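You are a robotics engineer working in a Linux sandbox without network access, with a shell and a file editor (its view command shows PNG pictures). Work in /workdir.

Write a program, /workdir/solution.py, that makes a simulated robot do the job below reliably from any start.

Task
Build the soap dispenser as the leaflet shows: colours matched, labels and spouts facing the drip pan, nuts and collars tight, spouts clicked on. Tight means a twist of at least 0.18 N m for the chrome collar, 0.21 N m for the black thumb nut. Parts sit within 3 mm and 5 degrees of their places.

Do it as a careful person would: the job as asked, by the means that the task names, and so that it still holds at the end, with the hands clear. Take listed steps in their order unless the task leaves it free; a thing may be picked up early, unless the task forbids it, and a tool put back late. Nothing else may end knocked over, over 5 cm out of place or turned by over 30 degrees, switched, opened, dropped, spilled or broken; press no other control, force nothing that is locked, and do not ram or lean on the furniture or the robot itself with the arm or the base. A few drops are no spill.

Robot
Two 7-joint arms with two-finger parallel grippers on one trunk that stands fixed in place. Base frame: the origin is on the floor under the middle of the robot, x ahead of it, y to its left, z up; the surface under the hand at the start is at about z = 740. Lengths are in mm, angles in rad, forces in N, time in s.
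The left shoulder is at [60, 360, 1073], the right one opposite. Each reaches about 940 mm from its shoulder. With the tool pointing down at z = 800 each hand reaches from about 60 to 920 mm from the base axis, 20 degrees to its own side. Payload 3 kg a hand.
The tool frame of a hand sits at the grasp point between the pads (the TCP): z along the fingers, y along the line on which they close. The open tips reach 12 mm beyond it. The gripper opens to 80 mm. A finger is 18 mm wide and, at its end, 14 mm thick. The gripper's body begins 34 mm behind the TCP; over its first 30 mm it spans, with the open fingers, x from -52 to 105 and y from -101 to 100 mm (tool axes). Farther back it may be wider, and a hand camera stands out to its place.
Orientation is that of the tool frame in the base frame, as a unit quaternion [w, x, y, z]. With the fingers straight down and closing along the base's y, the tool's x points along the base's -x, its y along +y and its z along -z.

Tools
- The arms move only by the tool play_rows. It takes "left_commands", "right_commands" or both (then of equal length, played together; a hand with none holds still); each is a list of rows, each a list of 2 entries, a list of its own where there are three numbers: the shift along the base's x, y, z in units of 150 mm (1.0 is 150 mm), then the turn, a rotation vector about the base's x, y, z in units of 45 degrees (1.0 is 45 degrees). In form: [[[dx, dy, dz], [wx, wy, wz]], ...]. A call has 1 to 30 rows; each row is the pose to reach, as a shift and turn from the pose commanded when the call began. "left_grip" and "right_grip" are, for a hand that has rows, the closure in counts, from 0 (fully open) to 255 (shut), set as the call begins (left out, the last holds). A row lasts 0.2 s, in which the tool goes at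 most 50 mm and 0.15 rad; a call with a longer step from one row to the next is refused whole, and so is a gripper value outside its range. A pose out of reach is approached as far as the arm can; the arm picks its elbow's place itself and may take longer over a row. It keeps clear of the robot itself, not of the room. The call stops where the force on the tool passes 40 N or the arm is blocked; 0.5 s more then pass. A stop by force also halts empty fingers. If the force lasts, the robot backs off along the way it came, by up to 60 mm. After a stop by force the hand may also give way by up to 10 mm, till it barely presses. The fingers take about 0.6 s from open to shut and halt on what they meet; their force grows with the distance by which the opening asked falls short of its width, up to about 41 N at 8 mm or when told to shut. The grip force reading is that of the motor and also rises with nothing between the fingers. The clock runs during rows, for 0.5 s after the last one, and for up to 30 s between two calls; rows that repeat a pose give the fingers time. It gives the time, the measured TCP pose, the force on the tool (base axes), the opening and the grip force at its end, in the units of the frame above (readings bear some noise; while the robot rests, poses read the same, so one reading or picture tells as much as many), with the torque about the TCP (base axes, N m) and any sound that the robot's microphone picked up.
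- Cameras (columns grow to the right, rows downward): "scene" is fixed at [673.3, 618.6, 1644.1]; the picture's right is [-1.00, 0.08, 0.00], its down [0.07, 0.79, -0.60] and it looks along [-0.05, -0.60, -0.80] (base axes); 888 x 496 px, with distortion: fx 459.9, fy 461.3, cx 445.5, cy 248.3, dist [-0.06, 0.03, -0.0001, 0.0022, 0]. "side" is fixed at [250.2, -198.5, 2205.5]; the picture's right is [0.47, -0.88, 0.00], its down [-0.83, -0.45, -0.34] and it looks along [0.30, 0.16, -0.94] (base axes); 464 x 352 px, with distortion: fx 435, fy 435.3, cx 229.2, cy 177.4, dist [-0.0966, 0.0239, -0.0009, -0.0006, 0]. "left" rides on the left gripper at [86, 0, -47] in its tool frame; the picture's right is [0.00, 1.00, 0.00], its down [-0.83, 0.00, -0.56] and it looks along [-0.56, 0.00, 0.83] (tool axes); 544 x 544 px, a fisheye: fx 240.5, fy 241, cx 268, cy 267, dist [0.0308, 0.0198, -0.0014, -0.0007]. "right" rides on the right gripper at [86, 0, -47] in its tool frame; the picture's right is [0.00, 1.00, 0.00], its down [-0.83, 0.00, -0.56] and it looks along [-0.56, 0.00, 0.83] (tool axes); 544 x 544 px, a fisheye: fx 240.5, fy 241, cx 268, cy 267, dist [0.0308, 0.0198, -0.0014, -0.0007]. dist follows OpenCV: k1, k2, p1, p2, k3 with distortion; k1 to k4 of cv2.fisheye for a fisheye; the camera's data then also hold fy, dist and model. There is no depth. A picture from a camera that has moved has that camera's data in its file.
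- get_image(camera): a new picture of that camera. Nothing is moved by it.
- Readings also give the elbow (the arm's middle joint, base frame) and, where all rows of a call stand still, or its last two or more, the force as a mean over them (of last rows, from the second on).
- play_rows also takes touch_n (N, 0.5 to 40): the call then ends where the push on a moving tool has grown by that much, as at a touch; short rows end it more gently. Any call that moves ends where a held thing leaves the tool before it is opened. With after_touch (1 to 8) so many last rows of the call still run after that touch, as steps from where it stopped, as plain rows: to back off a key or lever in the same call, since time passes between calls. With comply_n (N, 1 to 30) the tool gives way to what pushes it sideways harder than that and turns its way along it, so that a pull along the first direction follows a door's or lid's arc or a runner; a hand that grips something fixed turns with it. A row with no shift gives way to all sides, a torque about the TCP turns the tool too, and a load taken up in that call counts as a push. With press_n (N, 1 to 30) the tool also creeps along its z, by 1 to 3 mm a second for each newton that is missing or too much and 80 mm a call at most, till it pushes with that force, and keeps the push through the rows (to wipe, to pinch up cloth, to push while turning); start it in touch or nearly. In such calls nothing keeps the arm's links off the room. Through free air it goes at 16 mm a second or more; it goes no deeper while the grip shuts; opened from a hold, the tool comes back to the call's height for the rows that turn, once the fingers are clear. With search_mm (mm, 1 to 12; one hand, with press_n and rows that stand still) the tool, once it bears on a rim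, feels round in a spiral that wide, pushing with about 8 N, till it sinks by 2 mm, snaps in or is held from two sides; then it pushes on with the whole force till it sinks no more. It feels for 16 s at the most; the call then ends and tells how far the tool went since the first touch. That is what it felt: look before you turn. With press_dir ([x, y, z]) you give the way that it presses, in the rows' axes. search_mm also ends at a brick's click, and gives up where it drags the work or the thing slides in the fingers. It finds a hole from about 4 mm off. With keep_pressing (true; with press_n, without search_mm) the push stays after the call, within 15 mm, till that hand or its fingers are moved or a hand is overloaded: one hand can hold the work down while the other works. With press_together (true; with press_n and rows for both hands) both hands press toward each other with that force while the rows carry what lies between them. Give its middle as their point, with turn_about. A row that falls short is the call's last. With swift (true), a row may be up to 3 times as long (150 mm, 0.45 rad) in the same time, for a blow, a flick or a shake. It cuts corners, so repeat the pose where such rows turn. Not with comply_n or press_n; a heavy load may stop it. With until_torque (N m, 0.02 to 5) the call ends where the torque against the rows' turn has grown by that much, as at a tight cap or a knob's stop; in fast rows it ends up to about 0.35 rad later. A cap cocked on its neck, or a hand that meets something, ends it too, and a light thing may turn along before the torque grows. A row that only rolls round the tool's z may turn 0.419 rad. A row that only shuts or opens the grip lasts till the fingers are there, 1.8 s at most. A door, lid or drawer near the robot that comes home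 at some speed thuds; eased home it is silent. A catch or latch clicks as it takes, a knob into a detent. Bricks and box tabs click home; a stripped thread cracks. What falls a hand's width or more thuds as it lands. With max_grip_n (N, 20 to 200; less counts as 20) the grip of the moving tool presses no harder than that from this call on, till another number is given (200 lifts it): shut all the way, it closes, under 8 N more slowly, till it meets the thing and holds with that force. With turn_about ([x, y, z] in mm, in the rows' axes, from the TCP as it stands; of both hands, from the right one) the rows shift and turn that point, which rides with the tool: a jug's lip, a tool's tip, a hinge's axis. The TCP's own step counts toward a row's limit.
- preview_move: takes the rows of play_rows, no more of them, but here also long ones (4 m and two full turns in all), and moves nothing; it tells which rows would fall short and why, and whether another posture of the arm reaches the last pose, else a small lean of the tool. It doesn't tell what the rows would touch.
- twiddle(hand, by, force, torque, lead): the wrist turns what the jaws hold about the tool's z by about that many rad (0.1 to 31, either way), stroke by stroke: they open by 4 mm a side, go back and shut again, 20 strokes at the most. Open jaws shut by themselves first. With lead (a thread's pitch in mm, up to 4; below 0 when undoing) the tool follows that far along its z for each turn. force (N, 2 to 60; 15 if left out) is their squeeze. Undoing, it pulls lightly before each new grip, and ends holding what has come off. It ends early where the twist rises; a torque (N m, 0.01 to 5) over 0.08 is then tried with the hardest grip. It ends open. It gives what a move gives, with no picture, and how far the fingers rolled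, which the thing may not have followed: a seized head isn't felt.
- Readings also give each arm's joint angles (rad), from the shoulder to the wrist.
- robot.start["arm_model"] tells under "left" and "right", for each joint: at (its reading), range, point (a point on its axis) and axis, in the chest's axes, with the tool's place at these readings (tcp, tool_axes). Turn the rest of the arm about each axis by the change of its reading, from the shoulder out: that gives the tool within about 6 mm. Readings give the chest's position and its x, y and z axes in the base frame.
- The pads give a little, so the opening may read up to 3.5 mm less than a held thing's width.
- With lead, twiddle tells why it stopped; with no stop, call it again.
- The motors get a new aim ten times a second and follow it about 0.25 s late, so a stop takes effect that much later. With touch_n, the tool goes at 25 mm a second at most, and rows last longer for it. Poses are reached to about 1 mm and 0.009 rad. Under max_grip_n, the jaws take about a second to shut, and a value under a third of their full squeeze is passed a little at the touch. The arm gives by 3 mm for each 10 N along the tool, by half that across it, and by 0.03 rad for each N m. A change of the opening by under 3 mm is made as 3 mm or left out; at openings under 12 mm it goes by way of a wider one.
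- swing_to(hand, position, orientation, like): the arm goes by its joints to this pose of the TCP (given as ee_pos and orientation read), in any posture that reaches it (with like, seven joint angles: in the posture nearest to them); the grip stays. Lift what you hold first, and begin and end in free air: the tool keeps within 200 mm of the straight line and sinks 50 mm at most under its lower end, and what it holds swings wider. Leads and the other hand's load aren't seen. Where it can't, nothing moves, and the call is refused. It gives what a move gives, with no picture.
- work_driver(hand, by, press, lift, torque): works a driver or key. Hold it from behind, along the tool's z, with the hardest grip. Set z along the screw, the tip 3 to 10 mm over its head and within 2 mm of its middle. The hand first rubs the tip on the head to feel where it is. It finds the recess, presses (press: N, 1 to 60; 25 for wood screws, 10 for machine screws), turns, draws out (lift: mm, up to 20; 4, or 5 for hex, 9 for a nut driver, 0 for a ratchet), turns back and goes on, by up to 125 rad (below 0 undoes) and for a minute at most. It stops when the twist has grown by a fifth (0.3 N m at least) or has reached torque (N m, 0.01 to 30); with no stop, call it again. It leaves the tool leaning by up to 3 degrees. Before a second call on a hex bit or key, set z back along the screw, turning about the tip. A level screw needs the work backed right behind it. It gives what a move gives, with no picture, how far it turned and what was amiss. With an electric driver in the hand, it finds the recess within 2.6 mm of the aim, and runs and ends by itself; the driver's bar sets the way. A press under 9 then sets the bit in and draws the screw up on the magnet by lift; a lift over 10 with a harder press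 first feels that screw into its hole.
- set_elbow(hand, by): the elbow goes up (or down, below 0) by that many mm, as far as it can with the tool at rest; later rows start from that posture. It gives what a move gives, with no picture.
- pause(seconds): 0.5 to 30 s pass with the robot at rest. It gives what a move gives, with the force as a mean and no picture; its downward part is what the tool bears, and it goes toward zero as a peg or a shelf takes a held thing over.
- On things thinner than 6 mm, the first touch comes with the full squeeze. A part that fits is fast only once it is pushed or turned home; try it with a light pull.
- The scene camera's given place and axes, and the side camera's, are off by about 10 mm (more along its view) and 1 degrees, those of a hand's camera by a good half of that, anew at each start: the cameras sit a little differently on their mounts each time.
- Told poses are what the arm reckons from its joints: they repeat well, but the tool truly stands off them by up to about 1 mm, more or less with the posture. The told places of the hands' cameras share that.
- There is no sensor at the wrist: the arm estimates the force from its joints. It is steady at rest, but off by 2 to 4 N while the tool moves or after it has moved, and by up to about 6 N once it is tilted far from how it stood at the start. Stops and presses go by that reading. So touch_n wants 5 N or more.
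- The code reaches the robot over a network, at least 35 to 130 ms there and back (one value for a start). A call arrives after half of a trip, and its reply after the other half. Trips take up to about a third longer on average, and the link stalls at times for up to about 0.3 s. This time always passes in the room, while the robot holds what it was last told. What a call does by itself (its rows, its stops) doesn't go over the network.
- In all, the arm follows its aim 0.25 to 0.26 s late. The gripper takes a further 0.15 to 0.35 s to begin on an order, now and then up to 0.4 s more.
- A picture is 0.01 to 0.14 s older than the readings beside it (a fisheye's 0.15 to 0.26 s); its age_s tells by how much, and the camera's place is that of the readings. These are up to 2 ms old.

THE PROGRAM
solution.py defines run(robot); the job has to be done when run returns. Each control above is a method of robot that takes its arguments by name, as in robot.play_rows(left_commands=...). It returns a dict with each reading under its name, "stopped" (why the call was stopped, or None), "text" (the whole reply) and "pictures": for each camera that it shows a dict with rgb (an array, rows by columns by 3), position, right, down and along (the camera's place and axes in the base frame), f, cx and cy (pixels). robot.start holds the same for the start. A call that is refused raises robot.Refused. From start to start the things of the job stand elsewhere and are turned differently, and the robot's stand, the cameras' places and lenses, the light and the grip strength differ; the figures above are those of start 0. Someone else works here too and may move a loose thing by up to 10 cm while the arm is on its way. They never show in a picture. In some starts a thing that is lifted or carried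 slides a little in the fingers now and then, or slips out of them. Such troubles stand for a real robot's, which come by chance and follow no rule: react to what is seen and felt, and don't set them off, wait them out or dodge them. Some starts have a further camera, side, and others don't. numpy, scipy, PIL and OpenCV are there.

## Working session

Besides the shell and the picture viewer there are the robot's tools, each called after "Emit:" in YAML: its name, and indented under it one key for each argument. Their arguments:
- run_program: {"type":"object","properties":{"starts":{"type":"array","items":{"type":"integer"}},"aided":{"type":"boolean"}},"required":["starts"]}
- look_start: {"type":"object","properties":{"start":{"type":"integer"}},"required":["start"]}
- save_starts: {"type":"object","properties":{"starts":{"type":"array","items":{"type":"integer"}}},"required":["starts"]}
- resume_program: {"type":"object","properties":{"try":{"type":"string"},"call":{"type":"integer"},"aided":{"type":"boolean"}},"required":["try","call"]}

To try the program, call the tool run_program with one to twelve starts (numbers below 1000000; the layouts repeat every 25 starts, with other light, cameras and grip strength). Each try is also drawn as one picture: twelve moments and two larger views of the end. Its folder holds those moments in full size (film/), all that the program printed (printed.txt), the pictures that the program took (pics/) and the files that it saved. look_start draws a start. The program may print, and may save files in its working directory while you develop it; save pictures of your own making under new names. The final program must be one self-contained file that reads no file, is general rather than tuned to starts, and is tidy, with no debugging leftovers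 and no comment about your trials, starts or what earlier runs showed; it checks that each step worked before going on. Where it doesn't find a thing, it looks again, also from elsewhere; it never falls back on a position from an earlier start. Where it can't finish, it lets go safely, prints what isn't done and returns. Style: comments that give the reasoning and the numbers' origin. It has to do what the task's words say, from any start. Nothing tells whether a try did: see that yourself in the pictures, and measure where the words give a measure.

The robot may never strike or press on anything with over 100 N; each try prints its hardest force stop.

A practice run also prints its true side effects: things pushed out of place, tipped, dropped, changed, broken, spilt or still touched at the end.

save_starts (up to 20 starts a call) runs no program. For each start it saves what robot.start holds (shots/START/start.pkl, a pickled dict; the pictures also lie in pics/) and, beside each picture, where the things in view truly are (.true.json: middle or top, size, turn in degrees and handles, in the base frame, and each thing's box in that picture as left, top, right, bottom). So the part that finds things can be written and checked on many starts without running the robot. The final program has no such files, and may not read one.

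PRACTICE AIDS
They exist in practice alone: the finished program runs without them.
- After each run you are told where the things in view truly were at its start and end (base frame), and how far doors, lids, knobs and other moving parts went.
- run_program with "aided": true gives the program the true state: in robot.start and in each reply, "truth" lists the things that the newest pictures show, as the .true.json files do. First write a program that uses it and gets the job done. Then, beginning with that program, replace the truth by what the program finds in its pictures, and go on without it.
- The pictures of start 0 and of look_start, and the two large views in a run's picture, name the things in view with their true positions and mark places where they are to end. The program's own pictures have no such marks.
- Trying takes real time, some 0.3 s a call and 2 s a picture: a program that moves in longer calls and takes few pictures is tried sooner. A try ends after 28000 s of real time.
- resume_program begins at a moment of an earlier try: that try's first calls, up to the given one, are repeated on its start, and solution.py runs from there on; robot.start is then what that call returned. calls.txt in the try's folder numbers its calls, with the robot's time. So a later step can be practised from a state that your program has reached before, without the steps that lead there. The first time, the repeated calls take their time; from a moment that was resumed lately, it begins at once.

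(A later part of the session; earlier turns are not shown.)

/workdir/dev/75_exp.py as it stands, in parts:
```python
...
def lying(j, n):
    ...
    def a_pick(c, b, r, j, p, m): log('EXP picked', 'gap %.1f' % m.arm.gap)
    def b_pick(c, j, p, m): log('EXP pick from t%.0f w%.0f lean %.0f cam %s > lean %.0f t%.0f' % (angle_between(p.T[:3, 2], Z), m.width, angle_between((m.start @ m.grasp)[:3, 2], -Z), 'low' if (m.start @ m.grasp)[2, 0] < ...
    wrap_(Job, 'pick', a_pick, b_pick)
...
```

Emit:
run_program:
  starts: [1,2,3,4,5,6,19,20,16,17,10,13]
  aided: true

```text
start 1: the program ran to its end; ended at 1292 s after 440 calls; force stops 0; side effects: none; picture: runs/020_start1/film.png
truly, at the start (base frame, mm): white drip pan middle [623.0, -60.0, 755.0], turned -90.0 degrees; steel grid middle [611.0, -406.0, 758.0], turned 62.0 degrees; green flask middle [853.0, 220.0, 803.0], turned -90.0 degrees; green name tile middle [628.0, 285.0, 762.0], turned -90.0 degrees; white pump middle [858.0, -290.0, 812.0], turned -90.0 degrees; orange flask middle [718.0, 363.0, 795.0], turned -176.0 degrees; orange name tile middle [628.0, 145.0, 762.0], turned -90.0 degrees; white pump middle [858.0, -345.0, 812.0], turned -90.0 degrees; purple flask middle [794.0, 146.0, 803.0], turned -68.0 degrees; purple name tile middle [628.0, 215.0, 762.0], turned -90.0 degrees; white pump middle [858.0, -400.0, 812.0], turned -90.0 degrees; steel locking bar middle [871.0, -60.0, 762.0], turned -90.0 degrees; chrome collar middle [780.0, 347.0, 749.0], turned -42.0 degrees; green spout middle [755.0, -390.0, 759.0], turned -7.0 degrees; chrome collar middle [849.0, 309.0, 757.0], turned -115.0 degrees; orange spout middle [723.0, -260.0, 759.0], turned -87.0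 degrees
truly, at the end (base frame, mm): white drip pan middle [623.0, -60.0, 755.0], turned -90.0 degrees; steel grid middle [611.0, -406.0, 758.0], turned 62.0 degrees; green flask middle [853.0, 220.0, 803.0], turned -90.0 degrees; green name tile middle [628.0, 285.0, 762.0], turned -90.0 degrees; white pump middle [858.0, -290.0, 812.0], turned -90.0 degrees; orange flask middle [718.0, 363.0, 795.0], turned -176.0 degrees; orange name tile middle [628.0, 145.0, 762.0], turned -90.0 degrees; white pump middle [858.0, -345.0, 812.0], turned -90.0 degrees; purple flask middle [794.0, 146.0, 803.0], turned -67.0 degrees; purple name tile middle [628.0, 215.0, 762.0], turned -90.0 degrees; white pump middle [858.0, -400.0, 812.0], turned -90.0 degrees; steel locking bar middle [871.0, -60.0, 762.0], turned -90.0 degrees; chrome collar middle [780.0, 347.0, 749.0], turned -42.0 degrees; green spout middle [755.0, -390.0, 759.0], turned -7.0 degrees; chrome collar middle [849.0, 309.0, 757.0], turned -115.0 degrees; orange spout middle [645.0, 94.0, 759.0], turned -64.0 degrees
440|1292 Not done: bar, green tile, orange tile, purple tile, pump, pump, pump, green flask, orange flask, purple flask, pan, grid, green spout, orange spout, purple spout, nut, nut, collar, collar, collar.
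t 1292 calls 440 pics 128 wall 3086 cpu 959

start 2: the program ran to its end; ended at 1307 s after 369 calls; force stops 0; side effects: none; picture: runs/020_start2/film.png
truly, at the start (base frame, mm): white drip pan middle [600.0, -23.0, 755.0], turned -101.0 degrees; steel grid middle [665.0, -323.0, 758.0], turned 82.0 degrees; green flask middle [855.0, 186.0, 803.0], turned 128.0 degrees; green name tile middle [628.0, 285.0, 762.0], turned -90.0 degrees; white pump middle [858.0, -290.0, 812.0], turned -90.0 degrees; orange flask middle [800.0, 312.0, 803.0], turned 163.0 degrees; orange name tile middle [628.0, 145.0, 762.0], turned -90.0 degrees; white pump middle [858.0, -345.0, 812.0], turned -90.0 degrees; purple flask middle [958.0, 297.0, 795.0], turned -84.0 degrees; purple name tile middle [628.0, 215.0, 762.0], turned -90.0 degrees; white pump middle [858.0, -400.0, 812.0], turned -90.0 degrees; steel locking bar middle [871.0, -60.0, 762.0], turned -90.0 degrees; chrome collar middle [773.0, 150.0, 757.0], turned -90.0 degrees; green spout middle [771.0, -359.0, 759.0], turned 38.0 degrees; chrome collar middle [692.0, 169.0, 757.0], turned -31.0 degrees; orange spout middle [750.0, -275.0, 759.0], turned -90.0 degrees
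truly, at the end (base frame, mm): white drip pan middle [575.0, -21.0, 752.0], turned -88.0 degrees; steel grid middle [665.0, -323.0, 758.0], turned 82.0 degrees; green flask middle [855.0, 186.0, 803.0], turned 128.0 degrees; green name tile middle [628.0, 285.0, 762.0], turned -90.0 degrees; white pump middle [858.0, -290.0, 812.0], turned -90.0 degrees; orange flask middle [800.0, 312.0, 803.0], turned 163.0 degrees; orange name tile middle [628.0, 145.0, 762.0], turned -90.0 degrees; white pump middle [858.0, -345.0, 812.0], turned -90.0 degrees; purple flask middle [958.0, 297.0, 795.0], turned -84.0 degrees; purple name tile middle [628.0, 215.0, 762.0], turned -90.0 degrees; white pump middle [858.0, -400.0, 812.0], turned -90.0 degrees; steel locking bar middle [871.0, -60.0, 762.0], turned -90.0 degrees; chrome collar middle [773.0, 150.0, 757.0], turned -90.0 degrees; green spout middle [771.0, -359.0, 759.0], turned 38.0 degrees; chrome collar middle [692.0, 169.0, 757.0], turned -31.0 degrees; orange spout middle [750.0, -275.0, 759.0], turned -90.0 degrees
369|1307 Not done: bar, green tile, orange tile, purple tile, pump, pump, pump, green flask, orange flask, purple flask, pan, grid, green spout, orange spout, purple spout, nut, nut, collar, collar, collar.
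t 1307 calls 369 pics 136 wall 3411 cpu 1248

start 3: the program ran to its end; ended at 1299 s after 452 calls; force stops 0; side effects: none; picture: runs/020_start3/film.png
truly, at the start (base frame, mm): white drip pan middle [617.0, 7.0, 755.0], turned -109.0 degrees; steel grid middle [671.0, -326.0, 758.0], turned 93.0 degrees; green flask middle [877.0, 272.0, 803.0], turned 53.0 degrees; green name tile middle [628.0, 285.0, 762.0], turned -90.0 degrees; white pump middle [858.0, -290.0, 812.0], turned -90.0 degrees; orange flask middle [760.0, 365.0, 795.0], turned 147.0 degrees; orange name tile middle [628.0, 145.0, 762.0], turned -90.0 degrees; white pump middle [858.0, -345.0, 812.0], turned -90.0 degrees; purple flask middle [951.0, 222.0, 795.0], turned -92.0 degrees; purple name tile middle [628.0, 215.0, 762.0], turned -90.0 degrees; white pump middle [858.0, -400.0, 812.0], turned -90.0 degrees; steel locking bar middle [871.0, -60.0, 762.0], turned -90.0 degrees; chrome collar middle [773.0, 150.0, 757.0], turned -90.0 degrees; green spout middle [788.0, -441.0, 759.0], turned -58.0 degrees; chrome collar middle [824.0, 168.0, 757.0], turned -177.0 degrees; orange spout middle [623.0, -155.0, 759.0], turned 13.0 degrees
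truly, at the end (base frame, mm): white drip pan middle [617.0, 7.0, 755.0], turned -109.0 degrees; steel grid middle [683.0, 211.0, 758.0], turned 90.0 degrees; green flask middle [877.0, 272.0, 803.0], turned 53.0 degrees; green name tile middle [628.0, 285.0, 762.0], turned -90.0 degrees; white pump middle [858.0, -290.0, 812.0], turned -90.0 degrees; orange flask middle [760.0, 365.0, 795.0], turned 147.0 degrees; orange name tile middle [628.0, 145.0, 762.0], turned -90.0 degrees; white pump middle [858.0, -345.0, 812.0], turned -90.0 degrees; purple flask middle [951.0, 222.0, 795.0], turned -92.0 degrees; purple name tile middle [628.0, 215.0, 762.0], turned -90.0 degrees; white pump middle [858.0, -400.0, 812.0], turned -90.0 degrees; steel locking bar middle [871.0, -60.0, 762.0], turned -90.0 degrees; chrome collar middle [773.0, 150.0, 757.0], turned -90.0 degrees; green spout middle [789.0, -441.0, 759.0], turned -58.0 degrees; chrome collar middle [824.0, 168.0, 757.0], turned -177.0 degrees; orange spout middle [626.0, -183.0, 759.0], turned 18.0 degrees
452|1299 Not done: bar, green tile, orange tile, purple tile, pump, pump, pump, green flask, orange flask, purple flask, pan, grid, green spout, orange spout, purple spout, nut, nut, collar, collar, collar.
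t 1299 calls 452 pics 129 wall 2688 cpu 617

start 4: the program ran to its end; ended at 1201 s after 765 calls; force stops 0; side effects: none; picture: runs/020_start4/film.png
truly, at the start (base frame, mm): white drip pan middle [623.0, -60.0, 755.0], turned -90.0 degrees; steel grid middle [628.0, -320.0, 758.0], turned -90.0 degrees; green flask middle [861.0, 160.0, 803.0], turned -92.0 degrees; green name tile middle [628.0, 285.0, 762.0], turned -90.0 degrees; white pump middle [858.0, -290.0, 812.0], turned -90.0 degrees; orange flask middle [807.0, 287.0, 803.0], turned -98.0 degrees; orange name tile middle [628.0, 145.0, 762.0], turned -90.0 degrees; white pump middle [858.0, -345.0, 812.0], turned -90.0 degrees; purple flask middle [932.0, 233.0, 800.0], turned -134.0 degrees; purple name tile middle [628.0, 215.0, 762.0], turned -90.0 degrees; white pump middle [858.0, -400.0, 812.0], turned -90.0 degrees; steel locking bar middle [871.0, -60.0, 762.0], turned -90.0 degrees; chrome collar middle [724.0, 179.0, 757.0], turned 170.0 degrees; green spout middle [844.0, -545.0, 751.0], turned 66.0 degrees; chrome collar middle [798.0, 156.0, 757.0], turned 50.0 degrees; orange spout middle [787.0, -271.0, 759.0], turned -49.0 degrees
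truly, at the end (base frame, mm): white drip pan middle [623.0, -60.0, 755.0], turned -90.0 degrees; steel grid middle [628.0, -320.0, 758.0], turned -90.0 degrees; green flask middle [861.0, 160.0, 803.0], turned -92.0 degrees; green name tile middle [628.0, 285.0, 762.0], turned -90.0 degrees; white pump middle [858.0, -290.0, 812.0], turned -90.0 degrees; orange flask middle [807.0, 287.0, 803.0], turned -98.0 degrees; orange name tile middle [628.0, 145.0, 762.0], turned -90.0 degrees; white pump middle [858.0, -345.0, 812.0], turned -90.0 degrees; purple flask middle [933.0, 233.0, 800.0], turned -134.0 degrees; purple name tile middle [628.0, 215.0, 762.0], turned -90.0 degrees; white pump middle [858.0, -400.0, 812.0], turned -90.0 degrees; steel locking bar middle [871.0, -60.0, 762.0], turned -90.0 degrees; chrome collar middle [724.0, 179.0, 757.0], turned 170.0 degrees; green spout middle [636.0, 78.0, 757.0], turned 24.0 degrees; chrome collar middle [798.0, 156.0, 757.0], turned 50.0 degrees; orange spout middle [787.0, -271.0, 759.0], turned -50.0 degrees
765|1201 Not done: bar, green tile, orange tile, purple tile, pump, pump, pump, green flask, orange flask, purple flask, pan, grid, green spout, orange spout, purple spout, nut, nut, collar, collar, collar.
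t 1201 calls 765 pics 82 wall 1848 cpu 229

start 5: the program ran to its end; ended at 1266 s after 485 calls; force stops 1, the hardest at 40 N; side effects: none; picture: runs/020_start5/film.png
truly, at the start (base frame, mm): white drip pan middle [610.0, -79.0, 755.0], turned 105.0 degrees; steel grid middle [628.0, -320.0, 758.0], turned -90.0 degrees; green flask middle [894.0, 246.0, 803.0], turned -135.0 degrees; green name tile middle [628.0, 285.0, 762.0], turned -90.0 degrees; white pump middle [858.0, -290.0, 812.0], turned -90.0 degrees; orange flask middle [684.0, 167.0, 803.0], turned -48.0 degrees; orange name tile middle [628.0, 145.0, 762.0], turned -90.0 degrees; white pump middle [858.0, -345.0, 812.0], turned -90.0 degrees; purple flask middle [853.0, 145.0, 803.0], turned -90.0 degrees; purple name tile middle [628.0, 215.0, 762.0], turned -90.0 degrees; white pump middle [858.0, -400.0, 812.0], turned -90.0 degrees; steel locking bar middle [871.0, -60.0, 762.0], turned -90.0 degrees; chrome collar middle [773.0, 150.0, 757.0], turned -90.0 degrees; green spout middle [756.0, -493.0, 751.0], turned -123.0 degrees; chrome collar middle [589.0, 208.0, 757.0], turned 172.0 degrees; orange spout middle [702.0, -278.0, 759.0], turned -88.0 degrees
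truly, at the end (base frame, mm): white drip pan middle [610.0, -79.0, 755.0], turned 105.0 degrees; steel grid middle [628.0, -320.0, 758.0], turned -90.0 degrees; green flask middle [894.0, 246.0, 803.0], turned -135.0 degrees; green name tile middle [628.0, 285.0, 762.0], turned -90.0 degrees; white pump middle [858.0, -290.0, 812.0], turned -90.0 degrees; orange flask middle [684.0, 167.0, 803.0], turned -49.0 degrees; orange name tile middle [628.0, 145.0, 762.0], turned -90.0 degrees; white pump middle [858.0, -345.0, 812.0], turned -90.0 degrees; purple flask middle [853.0, 145.0, 803.0], turned -90.0 degrees; purple name tile middle [628.0, 215.0, 762.0], turned -90.0 degrees; white pump middle [858.0, -400.0, 812.0], turned -90.0 degrees; steel locking bar middle [871.0, -60.0, 762.0], turned -90.0 degrees; chrome collar middle [773.0, 150.0, 757.0], turned -90.0 degrees; green spout middle [636.0, 49.0, 759.0], turned -3.0 degrees; chrome collar middle [589.0, 208.0, 757.0], turned 172.0 degrees; orange spout middle [702.0, -278.0, 759.0], turned -88.0 degrees
485|1266 Not done: bar, green tile, orange tile, purple tile, pump, pump, pump, green flask, orange flask, purple flask, pan, grid, green spout, orange spout, purple spout, nut, nut, collar, collar, collar.
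t 1266 calls 485 pics 138 wall 2420 cpu 486

start 6: the program ran to its end; ended at 1296 s after 417 calls; force stops 0; side effects: none; picture: runs/020_start6/film.png
truly, at the start (base frame, mm): white drip pan middle [642.0, -59.0, 755.0], turned -91.0 degrees; steel grid middle [628.0, -320.0, 758.0], turned -90.0 degrees; green flask middle [659.0, 356.0, 795.0], turned -177.0 degrees; green name tile middle [628.0, 285.0, 762.0], turned -90.0 degrees; white pump middle [858.0, -290.0, 812.0], turned -90.0 degrees; orange flask middle [892.0, 297.0, 803.0], turned -176.0 degrees; orange name tile middle [628.0, 145.0, 762.0], turned -90.0 degrees; white pump middle [858.0, -345.0, 812.0], turned -90.0 degrees; purple flask middle [818.0, 144.0, 803.0], turned 140.0 degrees; purple name tile middle [628.0, 215.0, 762.0], turned -90.0 degrees; white pump middle [858.0, -400.0, 812.0], turned -90.0 degrees; steel locking bar middle [871.0, -60.0, 762.0], turned -90.0 degrees; chrome collar middle [822.0, 265.0, 757.0], turned 12.0 degrees; green spout middle [779.0, -429.0, 759.0], turned -106.0 degrees; chrome collar middle [705.0, 297.0, 757.0], turned 176.0 degrees; orange spout middle [749.0, -278.0, 759.0], turned 13.0 degrees
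truly, at the end (base frame, mm): white drip pan middle [642.0, -59.0, 755.0], turned -91.0 degrees; steel grid middle [628.0, -320.0, 758.0], turned -90.0 degrees; green flask middle [659.0, 356.0, 795.0], turned -177.0 degrees; green name tile middle [628.0, 285.0, 762.0], turned -90.0 degrees; white pump middle [858.0, -290.0, 812.0], turned -90.0 degrees; orange flask middle [892.0, 297.0, 803.0], turned -176.0 degrees; orange name tile middle [628.0, 145.0, 762.0], turned -90.0 degrees; white pump middle [858.0, -345.0, 812.0], turned -90.0 degrees; purple flask middle [818.0, 144.0, 803.0], turned 140.0 degrees; purple name tile middle [628.0, 215.0, 762.0], turned -90.0 degrees; white pump middle [858.0, -400.0, 812.0], turned -90.0 degrees; steel locking bar middle [871.0, -60.0, 762.0], turned -90.0 degrees; chrome collar middle [822.0, 265.0, 757.0], turned 12.0 degrees; green spout middle [779.0, -429.0, 759.0], turned -106.0 degrees; chrome collar middle [705.0, 297.0, 757.0], turned 176.0 degrees; orange spout middle [749.0, -278.0, 759.0], turned 13.0 degrees
417|1296 Not done: bar, green tile, orange tile, purple tile, pump, pump, pump, green flask, orange flask, purple flask, pan, grid, green spout, orange spout, purple spout, nut, nut, collar, collar, collar.
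t 1296 calls 417 pics 126 wall 3179 cpu 993

start 19: the program ran to its end; ended at 1207 s after 534 calls; force stops 0; side effects: none; picture: runs/020_start19/film.png
truly, at the start (base frame, mm): white drip pan middle [623.0, -160.0, 755.0], turned -90.0 degrees; steel grid middle [613.0, -374.0, 758.0], turned 67.0 degrees; green flask middle [698.0, 165.0, 803.0], turned 39.0 degrees; green name tile middle [628.0, 185.0, 762.0], turned -90.0 degrees; white pump middle [858.0, -390.0, 812.0], turned -90.0 degrees; orange flask middle [697.0, 73.0, 803.0], turned 98.0 degrees; orange name tile middle [628.0, 45.0, 762.0], turned -90.0 degrees; white pump middle [858.0, -445.0, 812.0], turned -90.0 degrees; purple flask middle [802.0, 38.0, 803.0], turned -33.0 degrees; purple name tile middle [628.0, 115.0, 762.0], turned -90.0 degrees; white pump middle [858.0, -500.0, 812.0], turned -90.0 degrees; steel locking bar middle [871.0, -160.0, 762.0], turned -90.0 degrees; chrome collar middle [619.0, 255.0, 749.0], turned 153.0 degrees; green spout middle [782.0, -533.0, 759.0], turned -126.0 degrees; chrome collar middle [830.0, 183.0, 757.0], turned 44.0 degrees; orange spout middle [714.0, -356.0, 759.0], turned -132.0 degrees
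truly, at the end (base frame, mm): white drip pan middle [623.0, -160.0, 755.0], turned -90.0 degrees; steel grid middle [613.0, -374.0, 758.0], turned 67.0 degrees; green flask middle [698.0, 165.0, 803.0], turned 39.0 degrees; green name tile middle [628.0, 185.0, 762.0], turned -90.0 degrees; white pump middle [858.0, -390.0, 812.0], turned -90.0 degrees; orange flask middle [697.0, 73.0, 803.0], turned 98.0 degrees; orange name tile middle [628.0, 45.0, 762.0], turned -90.0 degrees; white pump middle [858.0, -445.0, 812.0], turned -90.0 degrees; purple flask middle [802.0, 38.0, 803.0], turned -33.0 degrees; purple name tile middle [628.0, 115.0, 762.0], turned -90.0 degrees; white pump middle [858.0, -500.0, 812.0], turned -90.0 degrees; steel locking bar middle [871.0, -160.0, 762.0], turned -90.0 degrees; chrome collar middle [619.0, 255.0, 749.0], turned 153.0 degrees; green spout middle [782.0, -533.0, 759.0], turned -126.0 degrees; chrome collar middle [830.0, 183.0, 757.0], turned 44.0 degrees; orange spout middle [714.0, -356.0, 759.0], turned -131.0 degrees
534|1207 Not done: bar, green tile, orange tile, purple tile, pump, pump, pump, green flask, orange flask, purple flask, pan, grid, green spout, orange spout, purple spout, nut, nut, collar, collar, collar.
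t 1207 calls 534 pics 152 wall 1999 cpu 244

start 20: the program ran to its end; ended at 1234 s after 497 calls; force stops 1, the hardest at 40 N; side effects: none; picture: runs/020_start20/film.png
truly, at the start (base frame, mm): white drip pan middle [623.0, 40.0, 755.0], turned -90.0 degrees; steel grid middle [628.0, -220.0, 758.0], turned -90.0 degrees; green flask middle [853.0, 320.0, 803.0], turned -90.0 degrees; green name tile middle [628.0, 385.0, 762.0], turned -90.0 degrees; white pump middle [858.0, -190.0, 812.0], turned -90.0 degrees; orange flask middle [880.0, 387.0, 803.0], turned 110.0 degrees; orange name tile middle [628.0, 245.0, 762.0], turned -90.0 degrees; white pump middle [858.0, -245.0, 812.0], turned -90.0 degrees; purple flask middle [853.0, 245.0, 803.0], turned -90.0 degrees; purple name tile middle [628.0, 315.0, 762.0], turned -90.0 degrees; white pump middle [858.0, -300.0, 812.0], turned -90.0 degrees; steel locking bar middle [871.0, 40.0, 762.0], turned -90.0 degrees; chrome collar middle [778.0, 302.0, 757.0], turned -16.0 degrees; green spout middle [676.0, -371.0, 751.0], turned 168.0 degrees; chrome collar middle [708.0, 406.0, 757.0], turned -30.0 degrees; orange spout middle [752.0, -169.0, 759.0], turned 70.0 degrees
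truly, at the end (base frame, mm): white drip pan middle [623.0, 40.0, 755.0], turned -90.0 degrees; steel grid middle [628.0, -220.0, 758.0], turned -90.0 degrees; green flask middle [853.0, 320.0, 803.0], turned -90.0 degrees; green name tile middle [628.0, 385.0, 762.0], turned -90.0 degrees; white pump middle [858.0, -190.0, 812.0], turned -90.0 degrees; orange flask middle [880.0, 387.0, 803.0], turned 110.0 degrees; orange name tile middle [628.0, 245.0, 762.0], turned -90.0 degrees; white pump middle [858.0, -245.0, 812.0], turned -90.0 degrees; purple flask middle [853.0, 245.0, 803.0], turned -90.0 degrees; purple name tile middle [628.0, 315.0, 762.0], turned -90.0 degrees; white pump middle [858.0, -300.0, 812.0], turned -90.0 degrees; steel locking bar middle [871.0, 40.0, 762.0], turned -90.0 degrees; chrome collar middle [778.0, 302.0, 757.0], turned -16.0 degrees; green spout middle [676.0, -371.0, 751.0], turned 168.0 degrees; chrome collar middle [708.0, 406.0, 757.0], turned -30.0 degrees; orange spout middle [752.0, -169.0, 759.0], turned 70.0 degrees
497|1234 Not done: bar, green tile, orange tile, purple tile, pump, pump, pump, green flask, orange flask, purple flask, pan, grid, green spout, orange spout, purple spout, nut, nut, collar, collar, collar.
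t 1234 calls 497 pics 137 wall 1817 cpu 216

start 16: the program ran to its end; ended at 353 s after 198 calls; force stops 0; side effects: none; picture: runs/020_start16/film.png
truly, at the start (base frame, mm): white drip pan middle [623.0, -60.0, 755.0], turned -90.0 degrees; steel grid middle [658.0, -363.0, 758.0], turned 91.0 degrees; green flask middle [786.0, 165.0, 803.0], turned -94.0 degrees; green name tile middle [628.0, 285.0, 762.0], turned -90.0 degrees; white pump middle [858.0, -290.0, 812.0], turned -90.0 degrees; orange flask middle [692.0, 286.0, 803.0], turned 18.0 degrees; orange name tile middle [628.0, 145.0, 762.0], turned -90.0 degrees; white pump middle [858.0, -345.0, 812.0], turned -90.0 degrees; purple flask middle [939.0, 312.0, 799.0], turned 37.0 degrees; purple name tile middle [628.0, 215.0, 762.0], turned -90.0 degrees; white pump middle [858.0, -400.0, 812.0], turned -90.0 degrees; steel locking bar middle [871.0, -60.0, 762.0], turned -90.0 degrees; chrome collar middle [878.0, 150.0, 757.0], turned 55.0 degrees; green spout middle [806.0, -442.0, 764.0], turned 174.0 degrees; chrome collar middle [704.0, 360.0, 749.0], turned -12.0 degrees; orange spout middle [788.0, -269.0, 759.0], turned -89.0 degrees
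truly, at the end (base frame, mm): white drip pan middle [623.0, -60.0, 755.0], turned -90.0 degrees; steel grid middle [658.0, -363.0, 758.0], turned 91.0 degrees; green flask middle [786.0, 165.0, 803.0], turned -94.0 degrees; green name tile middle [628.0, 285.0, 762.0], turned -90.0 degrees; white pump middle [858.0, -290.0, 812.0], turned -90.0 degrees; orange flask middle [783.0, -60.0, 815.0], turned -91.0 degrees; orange name tile middle [628.0, 145.0, 762.0], turned -90.0 degrees; white pump middle [783.0, -60.0, 841.0], turned -60.0 degrees; purple flask middle [939.0, 312.0, 799.0], turned 37.0 degrees; purple name tile middle [628.0, 215.0, 762.0], turned -90.0 degrees; white pump middle [858.0, -400.0, 812.0], turned -90.0 degrees; steel locking bar middle [871.0, -60.0, 762.0], turned -90.0 degrees; chrome collar middle [878.0, 150.0, 757.0], turned 55.0 degrees; green spout middle [806.0, -442.0, 764.0], turned 174.0 degrees; chrome collar middle [704.0, 360.0, 749.0], turned -12.0 degrees; orange spout middle [760.0, -62.0, 904.0], turned -84.0 degrees
198|353 Not done: bar, green tile, orange tile, purple tile, pump, pump, green flask, purple flask, pan, grid, green spout, purple spout, nut, nut, collar, collar.
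t 353 calls 198 pics 43 wall 766 cpu 62

start 17: the program ran to its end; ended at 1181 s after 625 calls; force stops 0; side effects: none; picture: runs/020_start17/film.png
truly, at the start (base frame, mm): white drip pan middle [617.0, -26.0, 755.0], turned 86.0 degrees; steel grid middle [677.0, -446.0, 758.0], turned 101.0 degrees; green flask middle [681.0, 213.0, 803.0], turned 68.0 degrees; green name tile middle [628.0, 285.0, 762.0], turned -90.0 degrees; white pump middle [858.0, -290.0, 812.0], turned -90.0 degrees; orange flask middle [682.0, 303.0, 803.0], turned 83.0 degrees; orange name tile middle [628.0, 145.0, 762.0], turned -90.0 degrees; white pump middle [858.0, -345.0, 812.0], turned -90.0 degrees; purple flask middle [942.0, 256.0, 799.0], turned -144.0 degrees; purple name tile middle [628.0, 215.0, 762.0], turned -90.0 degrees; white pump middle [858.0, -400.0, 812.0], turned -90.0 degrees; steel locking bar middle [871.0, -60.0, 762.0], turned -90.0 degrees; chrome collar middle [589.0, 148.0, 757.0], turned -79.0 degrees; green spout middle [834.0, -502.0, 751.0], turned -14.0 degrees; chrome collar middle [770.0, 264.0, 757.0], turned 18.0 degrees; orange spout middle [750.0, -275.0, 759.0], turned -90.0 degrees
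truly, at the end (base frame, mm): white drip pan middle [617.0, -26.0, 755.0], turned 85.0 degrees; steel grid middle [677.0, -446.0, 758.0], turned 101.0 degrees; green flask middle [681.0, 213.0, 803.0], turned 68.0 degrees; green name tile middle [628.0, 285.0, 762.0], turned -90.0 degrees; white pump middle [858.0, -290.0, 812.0], turned -90.0 degrees; orange flask middle [846.0, -57.0, 796.0], turned -88.0 degrees; orange name tile middle [628.0, 145.0, 762.0], turned -90.0 degrees; white pump middle [871.0, -56.0, 790.0], turned -95.0 degrees; purple flask middle [943.0, 256.0, 799.0], turned -144.0 degrees; purple name tile middle [628.0, 215.0, 762.0], turned -90.0 degrees; white pump middle [858.0, -400.0, 812.0], turned -90.0 degrees; steel locking bar middle [871.0, -60.0, 762.0], turned -90.0 degrees; chrome collar middle [589.0, 148.0, 757.0], turned -79.0 degrees; green spout middle [834.0, -502.0, 751.0], turned -14.0 degrees; chrome collar middle [897.0, -55.0, 783.0], turned 83.0 degrees; orange spout middle [635.0, -189.0, 759.0], turned 6.0 degrees
167|320 orange spout: it does not go in
246|473 orange spout: its place is not as it was seen before
307|580 orange spout: it does not go in
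366|685 orange spout: it does not go in
429|806 orange spout: its place is not as it was seen before
504|953 orange spout: its place is not as it was seen before
563|1059 orange spout: it does not go in
624|1170 orange spout: it does not go in
624|1170 Stopped: the orange spout could not be put in its place.
625|1181 Not done: bar, green tile, orange tile, purple tile, pump, pump, green flask, purple flask, pan, grid, green spout, orange spout, purple spout, nut, nut, collar, collar.
t 1181 calls 625 pics 214 wall 1874 cpu 140

start 10: the program ran to its end; ended at 470 s after 188 calls; force stops 0; side effects: none; picture: runs/020_start10/film.png
truly, at the start (base frame, mm): white drip pan middle [623.0, -10.0, 755.0], turned -90.0 degrees; steel grid middle [629.0, -351.0, 758.0], turned 75.0 degrees; green flask middle [690.0, 231.0, 803.0], turned -108.0 degrees; green name tile middle [628.0, 335.0, 762.0], turned -90.0 degrees; white pump middle [858.0, -240.0, 812.0], turned -90.0 degrees; orange flask middle [884.0, 340.0, 803.0], turned -174.0 degrees; orange name tile middle [628.0, 195.0, 762.0], turned -90.0 degrees; white pump middle [858.0, -295.0, 812.0], turned -90.0 degrees; purple flask middle [872.0, 186.0, 803.0], turned -144.0 degrees; purple name tile middle [628.0, 265.0, 762.0], turned -90.0 degrees; white pump middle [858.0, -350.0, 812.0], turned -90.0 degrees; steel locking bar middle [871.0, -10.0, 762.0], turned -90.0 degrees; chrome collar middle [578.0, 239.0, 754.0], turned 143.0 degrees; green spout middle [861.0, -426.0, 751.0], turned 21.0 degrees; chrome collar middle [819.0, 265.0, 757.0], turned -145.0 degrees; orange spout middle [790.0, -218.0, 759.0], turned -177.0 degrees
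truly, at the end (base frame, mm): white drip pan middle [623.0, -10.0, 755.0], turned -90.0 degrees; steel grid middle [629.0, -351.0, 758.0], turned 75.0 degrees; green flask middle [690.0, 231.0, 803.0], turned -108.0 degrees; green name tile middle [628.0, 335.0, 762.0], turned -90.0 degrees; white pump middle [858.0, -240.0, 812.0], turned -90.0 degrees; orange flask middle [884.0, 340.0, 803.0], turned -174.0 degrees; orange name tile middle [628.0, 195.0, 762.0], turned -90.0 degrees; white pump middle [858.0, -295.0, 812.0], turned -90.0 degrees; purple flask middle [872.0, 186.0, 803.0], turned -144.0 degrees; purple name tile middle [628.0, 265.0, 762.0], turned -90.0 degrees; white pump middle [858.0, -350.0, 812.0], turned -90.0 degrees; steel locking bar middle [871.0, -10.0, 762.0], turned -90.0 degrees; chrome collar middle [578.0, 239.0, 754.0], turned 143.0 degrees; green spout middle [861.0, -426.0, 751.0], turned 21.0 degrees; chrome collar middle [819.0, 265.0, 757.0], turned -145.0 degrees; orange spout middle [790.0, -218.0, 759.0], turned -177.0 degrees
39|59 bar: no hand can get at it
51|119 bar: no hand can get at it
63|156 bar: no hand can get at it
74|188 bar: no hand can get at it
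87|226 bar: no hand can get at it
100|263 bar: no hand can get at it
113|301 bar: no hand can get at it
186|454 bar: no hand can get at it
186|454 Stopped: the bar could not be put in its place.
188|470 Not done: bar, green tile, orange tile, purple tile, pump, pump, pump, green flask, orange flask, purple flask, pan, grid, green spout, orange spout, purple spout, nut, nut, collar, collar, collar.
t 470 calls 188 pics 80 wall 861 cpu 126

start 13: the program ran to its end; ended at 508 s after 205 calls; force stops 0; side effects: none; picture: runs/020_start13/film.png
truly, at the start (base frame, mm): white drip pan middle [623.0, -10.0, 755.0], turned -90.0 degrees; steel grid middle [645.0, -393.0, 758.0], turned -167.0 degrees; green flask middle [836.0, 202.0, 803.0], turned -151.0 degrees; green name tile middle [628.0, 335.0, 762.0], turned -90.0 degrees; white pump middle [858.0, -240.0, 812.0], turned -90.0 degrees; orange flask middle [845.0, 281.0, 803.0], turned -158.0 degrees; orange name tile middle [628.0, 195.0, 762.0], turned -90.0 degrees; white pump middle [858.0, -295.0, 812.0], turned -90.0 degrees; purple flask middle [941.0, 314.0, 799.0], turned -29.0 degrees; purple name tile middle [628.0, 265.0, 762.0], turned -90.0 degrees; white pump middle [858.0, -350.0, 812.0], turned -90.0 degrees; steel locking bar middle [871.0, -10.0, 762.0], turned -90.0 degrees; chrome collar middle [583.0, 267.0, 756.0], turned 108.0 degrees; green spout middle [728.0, -492.0, 751.0], turned -17.0 degrees; chrome collar middle [750.0, 276.0, 757.0], turned 172.0 degrees; orange spout middle [731.0, -212.0, 759.0], turned 126.0 degrees
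truly, at the end (base frame, mm): white drip pan middle [623.0, -10.0, 755.0], turned -90.0 degrees; steel grid middle [645.0, -393.0, 758.0], turned -167.0 degrees; green flask middle [836.0, 202.0, 803.0], turned -151.0 degrees; green name tile middle [628.0, 335.0, 762.0], turned -90.0 degrees; white pump middle [858.0, -240.0, 812.0], turned -90.0 degrees; orange flask middle [845.0, 281.0, 803.0], turned -158.0 degrees; orange name tile middle [628.0, 195.0, 762.0], turned -90.0 degrees; white pump middle [858.0, -295.0, 812.0], turned -90.0 degrees; purple flask middle [941.0, 314.0, 799.0], turned -29.0 degrees; purple name tile middle [628.0, 265.0, 762.0], turned -90.0 degrees; white pump middle [858.0, -350.0, 812.0], turned -90.0 degrees; steel locking bar middle [871.0, -10.0, 762.0], turned -90.0 degrees; chrome collar middle [583.0, 267.0, 756.0], turned 108.0 degrees; green spout middle [728.0, -492.0, 751.0], turned -17.0 degrees; chrome collar middle [750.0, 276.0, 757.0], turned 172.0 degrees; orange spout middle [731.0, -212.0, 759.0], turned 126.0 degrees
39|58 bar: no hand can get at it
51|117 bar: no hand can get at it
60|147 bar: no hand can get at it
72|182 bar: no hand can get at it
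94|249 bar: no hand can get at it
109|281 bar: no hand can get at it
130|347 bar: no hand can get at it
203|492 bar: no hand can get at it
203|492 Stopped: the bar could not be put in its place.
205|508 Not done: bar, green tile, orange tile, purple tile, pump, pump, pump, green flask, orange flask, purple flask, pan, grid, green spout, orange spout, purple spout, nut, nut, collar, collar, collar.
t 508 calls 205 pics 86 wall 936 cpu 146
```

```bash
cd /workdir; for s in 1 2 3 4 5 6 19 20; do echo "== $s"; grep "EXP\|LAY" runs/020_start$s/log.txt | cut -d' ' -f3- | sed 's/ truth.*//; s/state \(t[0-9]*\).*/[\1]/; s/pick from //; s/picked gap/g/; s/trouble/!!/' | uniq -c | sed 's/^ *1 //' | tr '\n' ';' | cut -c1-1300; echo; done
```

```text
== 1
[t0];t0 w69 lean 28 cam low > lean 29 t56;g 67.8;[t90];t90 w69 lean 21 cam low > lean 45 t24;g 68.4;[t0];t0 w69 lean 41 cam high > lean 15 t56;g 68.4;[t91];t91 w23 lean 1 cam high > lean 0 t90;g 22.6;[t93];t93 w23 lean 3 cam low > lean 0 t90;g 22.6;[t92];t92 w23 lean 2 cam low > lean 0 t90;g 22.6;[t92];t92 w23 lean 2 cam low > lean 0 t90;g 22.8;[t93];t93 w23 lean 3 cam low > lean 0 t90;g 22.6;[t93];t93 w23 lean 3 cam low > lean 0 t90;g 22.6;[t93];t93 w69 lean 38 cam high > lean 31 t24;g 68.4;[t0];t0 w69 lean 41 cam high > lean 15 t56;g 68.4;[t90];t90 w69 lean 21 cam low > lean 45 t24;g 68.4;[t0];t0 w69 lean 41 cam high > lean 15 t56;g 68.4;[t90];t90 w69 lean 42 cam high > lean 14 t146;g 68.6;[t179];no plan [24, 32];!! no hand can get at it;[t178];no plan [0, 90];!! no hand can get at it;[t179];no plan [0, 90];!! no hand can get at it;[t179];no plan [0, 90];!! no hand can get at it;[t176];no plan [0, 90];!! no hand can get at it;[t176];no plan [0, 90];!! no hand can get at it;

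== 2
[t0];t0 w69 lean 28 cam high > lean 29 t56;g 68.3;[t92];t92 w69 lean 44 cam high > lean 24 t24;g 68.5;[t0];t0 w69 lean 28 cam high > lean 29 t56;!! the jaws shut to 23.0 mm, not 69.3;[t0];t0 w69 lean 28 cam high > lean 29 t56;g 68.3;[t92];t92 w69 lean 33 cam high > lean 21 t146;g 68.3;[t177];no plan [24, 32];!! no hand can get at it;[t179];no plan [0, 90];!! no hand can get at it;[t179];no plan [0, 90];!! no hand can get at it;[t178];no plan [0, 90];!! no hand can get at it;[t180];no plan [0, 90];!! no hand can get at it;[t178];no plan [0, 90];!! no hand can get at it;[t177];no plan [0, 90];!! no hand can get at it;[t0];t0 w69 lean 41 cam high > lean 15 t56;!! the hand met something on its way down;[t177];no plan [38, 90];!! no hand can get at it;[t177];no plan [0, 90];!! no hand can get at it;[t177];no plan [0, 90];!! no hand can get at it;[t176];no plan [0, 90];!! no hand can get at it;

== 3
[t4];none;t4 w24 lean 4 cam low > lean 0 t0;g 23.2;[t0];none;t0 w24 lean 0 cam high > lean 0 t0;g 23.2;[t4];t4 w69 lean 11 cam low > lean 49 t56;!! the jaws shut to 0.0 mm, not 69.3;[t4];t4 w69 lean 11 cam low > lean 49 t56;g 68.6;[t90];no plan [38, 90];t90 w69 lean 21 cam low > lean 45 t24;g 68.6;[t90];t90 w23 lean 0 cam low > lean 0 t90;!! the hand met something on its way down;[t93];no plan [0, 90];t0 w4 lean 28 cam low > lean 28 t0;g 3.4;[t90];t90 w69 lean 0 cam high > lean 0 t90;g 68.5;[t95];t95 w69 lean 26 cam low > lean 45 t24;g 68.5;[t1];t1 w69 lean 20 cam low > lean 36 t56;!! the jaws shut to 22.8 mm, not 69.3;[t0];t0 w69 lean 48 cam high > lean 8 t56;g 68.6;[t94];t94 w23 lean 4 cam low > lean 0 t90;g 22.8;[t89];t89 w69 lean 27 cam low > lean 38 t24;g 68.7;[t0];t0 w69 lean 41 cam high > lean 15 t56;g 68.6;[t92];t92 w69 lean 40 cam high > lean 14 t146;g 68.6;[t180];no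 plan [0, 24];!! no hand can get at it;[t180];no plan [0, 90];!! no hand can get at it;[t180];no plan [0, 90];!! no hand can get at it;[t180];no plan [0, 90];!! no hand can get at it;

== 4
[t0];t0 w69 lean 28 cam high > lean 29 t56;!! the jaws shut to 23.5 mm, not 69.3;[t0];t0 w69 lean 21 cam low > lean 36 t56;!! the jaws shut to 39.8 mm, not 69.3;[t0];t0 w69 lean 21 cam low > lean 36 t56;!! the jaws shut to 38.1 mm, not 69.3;[t0];t0 w69 lean 14 cam low > lean 43 t56;!! the jaws shut to 23.0 mm, not 69.3;[t4];t4 w24 lean 4 cam low > lean 0 t0;g 23.5;[t0];t0 w69 lean 14 cam low > lean 43 t56;!! the jaws shut to 30.8 mm, not 69.3;[t0];t0 w69 lean 14 cam low > lean 43 t56;!! the hand met something on its way down;[t3];t3 w69 lean 4 cam low > lean 49 t56;g 67.8;    513 !! the left hand did not get there (None);

== 5
[t4];t4 w24 lean 4 cam low > lean 0 t0;g 23.0;[t4];t4 w24 lean 4 cam low > lean 0 t0;g 23.2;[t4];t4 w24 lean 4 cam low > lean 0 t0;g 23.0;[t4];t4 w24 lean 4 cam low > lean 0 t0;g 23.0;[t5];t5 w24 lean 5 cam low > lean 0 t0;g 23.0;[t5];t5 w24 lean 5 cam low > lean 0 t0;g 23.0;[t4];t4 w24 lean 4 cam low > lean 0 t0;g 23.0;[t0];none;t0 w24 lean 0 cam low > lean 0 t0;g 23.2;[t0];t0 w69 lean 48 cam high > lean 18 t66;g 68.5;[t93];t93 w23 lean 7 cam low > lean 7 t90;g 22.7;[t90];t90 w69 lean 42 cam high > lean 24 t24;g 68.6;[t0];t0 w69 lean 21 cam high > lean 36 t56;g 68.3;!! it slipped out of the fingers;[t90];t90 w23 lean 14 cam low > lean 14 t90;g 22.6;[t90];t90 w69 lean 21 cam low > lean 45 t24;g 68.5;[t0];t0 w69 lean 41 cam high > lean 15 t56;g 68.5;[t90];t90 w69 lean 28 cam low > lean 38 t24;g 68.5;[t0];t0 w69 lean 41 cam high > lean 25 t66;g 68.5;!! it slipped out of the fingers;[t90];t90 w69 lean 28 cam high > lean 28 t146;g 68.6;[t178];no plan [0, 24];!! no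 hand can get at it;[t180];no plan [0, 90];!! no hand can get at it;[t179];no plan [0, 90];!! no hand can get at it;

== 6
[t0];t0 w69 lean 35 cam low > lean 22 t56;g 68.2;[t90];no plan [38, 90];t90 w69 lean 0 cam high > lean 0 t90;g 68.2;[t89];t89 w69 lean 41 cam high > lean 24 t24;g 68.2;[t0];t0 w69 lean 41 cam high > lean 15 t56;g 68.2;[t94];t94 w69 lean 3 cam high > lean 7 t90;g 68.2;[t93];t93 w69 lean 17 cam low > lean 52 t24;g 68.2;[t0];t0 w69 lean 42 cam high > lean 16 t56;g 68.2;[t90];no plan [24, 32];t90 w69 lean 14 cam low > lean 52 t24;g 68.2;[t0];t0 w69 lean 41 cam high > lean 15 t56;g 68.2;[t94];t94 w69 lean 38 cam high > lean 14 t146;g 68.6;[t180];no plan [0, 24];!! no hand can get at it;[t176];no plan [0, 90];!! no hand can get at it;[t180];no plan [0, 90];!! no hand can get at it;[t176];no plan [0, 90];!! no hand can get at it;[t0];none;t0 w24 lean 0 cam high > lean 0 t0;g 23.0;[t176];no plan [0, 24];!! no hand can get at it;[t176];no plan [0, 90];!! no hand can get at it;[t174];no plan [0, 90];!! no hand can get at it;

== 19
[t4];t4 w24 lean 4 cam high > lean 0 t0;g 22.9;[t0];t0 w69 lean 28 cam low > lean 29 t56;g 67.0;[t3];none;t3 w8 lean 9 cam high > lean 12 t0;g 6.7;[t5];t5 w24 lean 5 cam high > lean 0 t0;g 22.9;[t0];t0 w69 lean 28 cam low > lean 29 t56;!! the jaws shut to 22.6 mm, not 69.3;[t4];t4 w24 lean 4 cam low > lean 0 t0;g 22.9;[t0];t0 w69 lean 28 cam low > lean 29 t56;g 67.0;[t90];t90 w23 lean 0 cam low > lean 0 t90;g 22.6;[t90];t90 w23 lean 0 cam high > lean 0 t90;g 22.6;[t90];t90 w23 lean 0 cam high > lean 0 t90;g 22.6;[t90];t90 w23 lean 0 cam high > lean 0 t90;g 22.6;[t90];t90 w23 lean 0 cam high > lean 0 t90;g 22.6;[t90];t90 w23 lean 0 cam high > lean 0 t90;g 22.6;[t90];t90 w23 lean 0 cam high > lean 0 t90;g 22.6;[t90];t90 w23 lean 0 cam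 high > lean 0 t90;g 22.6;[t90];t90 w23 lean 0 cam high > lean 0 t90;g 22.6;[t90];t90 w23 lean 0 cam high > lean 0 t90;g 22.6;[t90];t90 w23 lean 0 cam high > lean 0 t90;g 22.6;[t90];t90 w23 lean 0 cam high > lean 0 t90;g 22.6;[t90];t90 w23 lean 0 cam high > lean 0 t90;g 22.6;[t90];t90 w23 lean 0 cam high > lean 0 t90;g 22.6;[t90];t90 w23 lean 0 cam high > lean 0 t90;g 22.6;[t90];t90 w23 lean 0 cam high > lean 0 t90;g 22.6;[t90];t90 w23 lean 0 cam high > lean 0 t90;g 22.6;[t90];t90 w23 lean 0 cam high > lean 0 t90;g 22.6;

== 20
[t0];t0 w69 lean 28 cam low > lean 29 t56;!! the jaws shut to 21.2 mm, not 69.3;[t2];t2 w69 lean 39 cam high > lean 15 t56;g 68.5;[t90];t90 w69 lean 21 cam low > lean 45 t24;g 68.5;[t5];t5 w24 lean 5 cam high > lean 0 t0;g 23.0;[t0];t0 w69 lean 28 cam low > lean 29 t56;!! the jaws shut to 23.2 mm, not 69.3;[t4];t4 w69 lean 32 cam high > lean 29 t56;g 68.2;!! it slipped out of the fingers;[t0];t0 w69 lean 28 cam high > lean 29 t56;!! the jaws shut to 22.8 mm, not 69.3;[t4];none;t4 w24 lean 4 cam low > lean 0 t0;g 23.2;[t0];t0 w69 lean 28 cam high > lean 29 t56;!! the jaws shut to 22.8 mm, not 69.3;[t0];t0 w69 lean 35 cam high > lean 22 t56;g 68.2;[t86];t86 w69 lean 24 cam low > lean 38 t24;g 68.8;[t0];t0 w69 lean 28 cam high > lean 29 t56;!! the jaws shut to 22.8 mm, not 69.3;[t0];t0 w69 lean 28 cam high > lean 29 t56;!! the jaws shut to 22.8 mm, not 69.3;[t0];t0 w69 lean 35 cam high > lean 22 t56;g 67.0;[t90];t90 w23 lean 0 cam high > lean 0 t90;g 22.5;[t90];t90 w23 lean 0 cam high > lean 0 t90;g 22.8;[t90];t90 w23 lean 0 cam high > lean 0 t90;g 22.8;[t90];t90 w23 lean 0 cam high > lean 0 t90;g 22.8;
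```

```bash
cd /workdir && grep "EXP" runs/020_start16/log.txt | cut -c1-230; grep -n "PLAN ospout" runs/020_start17/log.txt | head -3
```

```text
170|314 EXP before truth 760.0,-60.0,903.0 {'size': [24.0, 70.0, 23.0], 'yaw': -89.0, 'tilt': 0, 'foot_top_z': [891.0, 914.0]}
173|319 EXP rolled 10 None [-0.22, -0.07, -0.13] -9.87146035285631
176|322 EXP after e0.58 yaw -9.2 truth 760.0,-57.0,904.0 {'size': [24.0, 70.0, 23.0], 'yaw': -99.0, 'tilt': 0, 'foot_top_z': [892.0, 915.0]} truth 783.0,-60.0,815.0 {'size': [48.0, 48.0, 111.0], 'yaw': -91.0, 'tilt': 0, 'foot_top_
179|329 EXP rolled -20 None [-0.36, -0.1, 0.03] 20.034330288358955
182|332 EXP after e0.56 yaw 10.7 truth 760.0,-65.0,904.0 {'size': [24.0, 70.0, 23.0], 'yaw': -79.0, 'tilt': 0, 'foot_top_z': [892.0, 915.0]} truth 783.0,-60.0,815.0 {'size': [48.0, 48.0, 111.0], 'yaw': -91.0, 'tilt': 0, 'foot_top_
185|337 EXP rolled 6 stopped in row 3 (right hand): the torque grew by the amount asked; the commanded pose is now the measured one [-0.26, -0.34, 0.01] -5.8469092035092105
188|340 EXP after e0.52 yaw 5.1 truth 760.0,-62.0,904.0 {'size': [24.0, 70.0, 23.0], 'yaw': -84.0, 'tilt': 0, 'foot_top_z': [892.0, 915.0]} truth 783.0,-60.0,815.0 {'size': [48.0, 48.0, 111.0], 'yaw': -91.0, 'tilt': 0, 'foot_top_z
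191|343 EXP reach 4 4.0 -0.4,0.4,-0.2 0.1 [0.187, 1.166, 0.201, 0.674, -0.386, 0.853, 0.41] None
192|344 EXP reach 3 3.0 0.2,0.0,0.2 0.1 [0.19, 1.185, 0.201, 0.637, -0.384, 0.869, 0.403] None
193|345 EXP reach 2 2.0 -0.8,-0.4,0.3 0.1 [0.19, 1.185, 0.201, 0.637, -0.384, 0.869, 0.403] None
194|346 EXP reach 1 1.0 -0.3,0.8,-0.7 0.4 [0.223, 1.299, 0.18, 0.426, -0.339, 0.962, 0.358] None
195|347 EXP reach 0 0.0 -0.3,-0.9,0.5 0.2 [0.223, 1.299, 0.176, 0.428, -0.342, 0.958, 0.36] None
196|348 EXP reach -1 -1.0 -0.9,-1.0,0.1 0.2 [0.227, 1.271, 0.14, 0.478, -0.307, 0.934, 0.36] None
197|349 EXP reach -2 -2.0 -2.6,-1.2,-0.2 0.3 [0.229, 1.3, 0.154, 0.422, -0.309, 0.962, 0.351] None
127:110|227 PLAN ospout 749.6,-274.2,759.7 t0  right lean 0>0 w24/40 final cost 1.1
189:167|320 PLAN ospout 749.9,-274.4,759.9 t0  right lean 21>21 w24/40 final cost 4.3
200:175|348 PLAN ospout 749.6,-275.8,759.4 t4 aside right lean 4>0 w24/40 to 634.8,-166.6 cost 10.0
```

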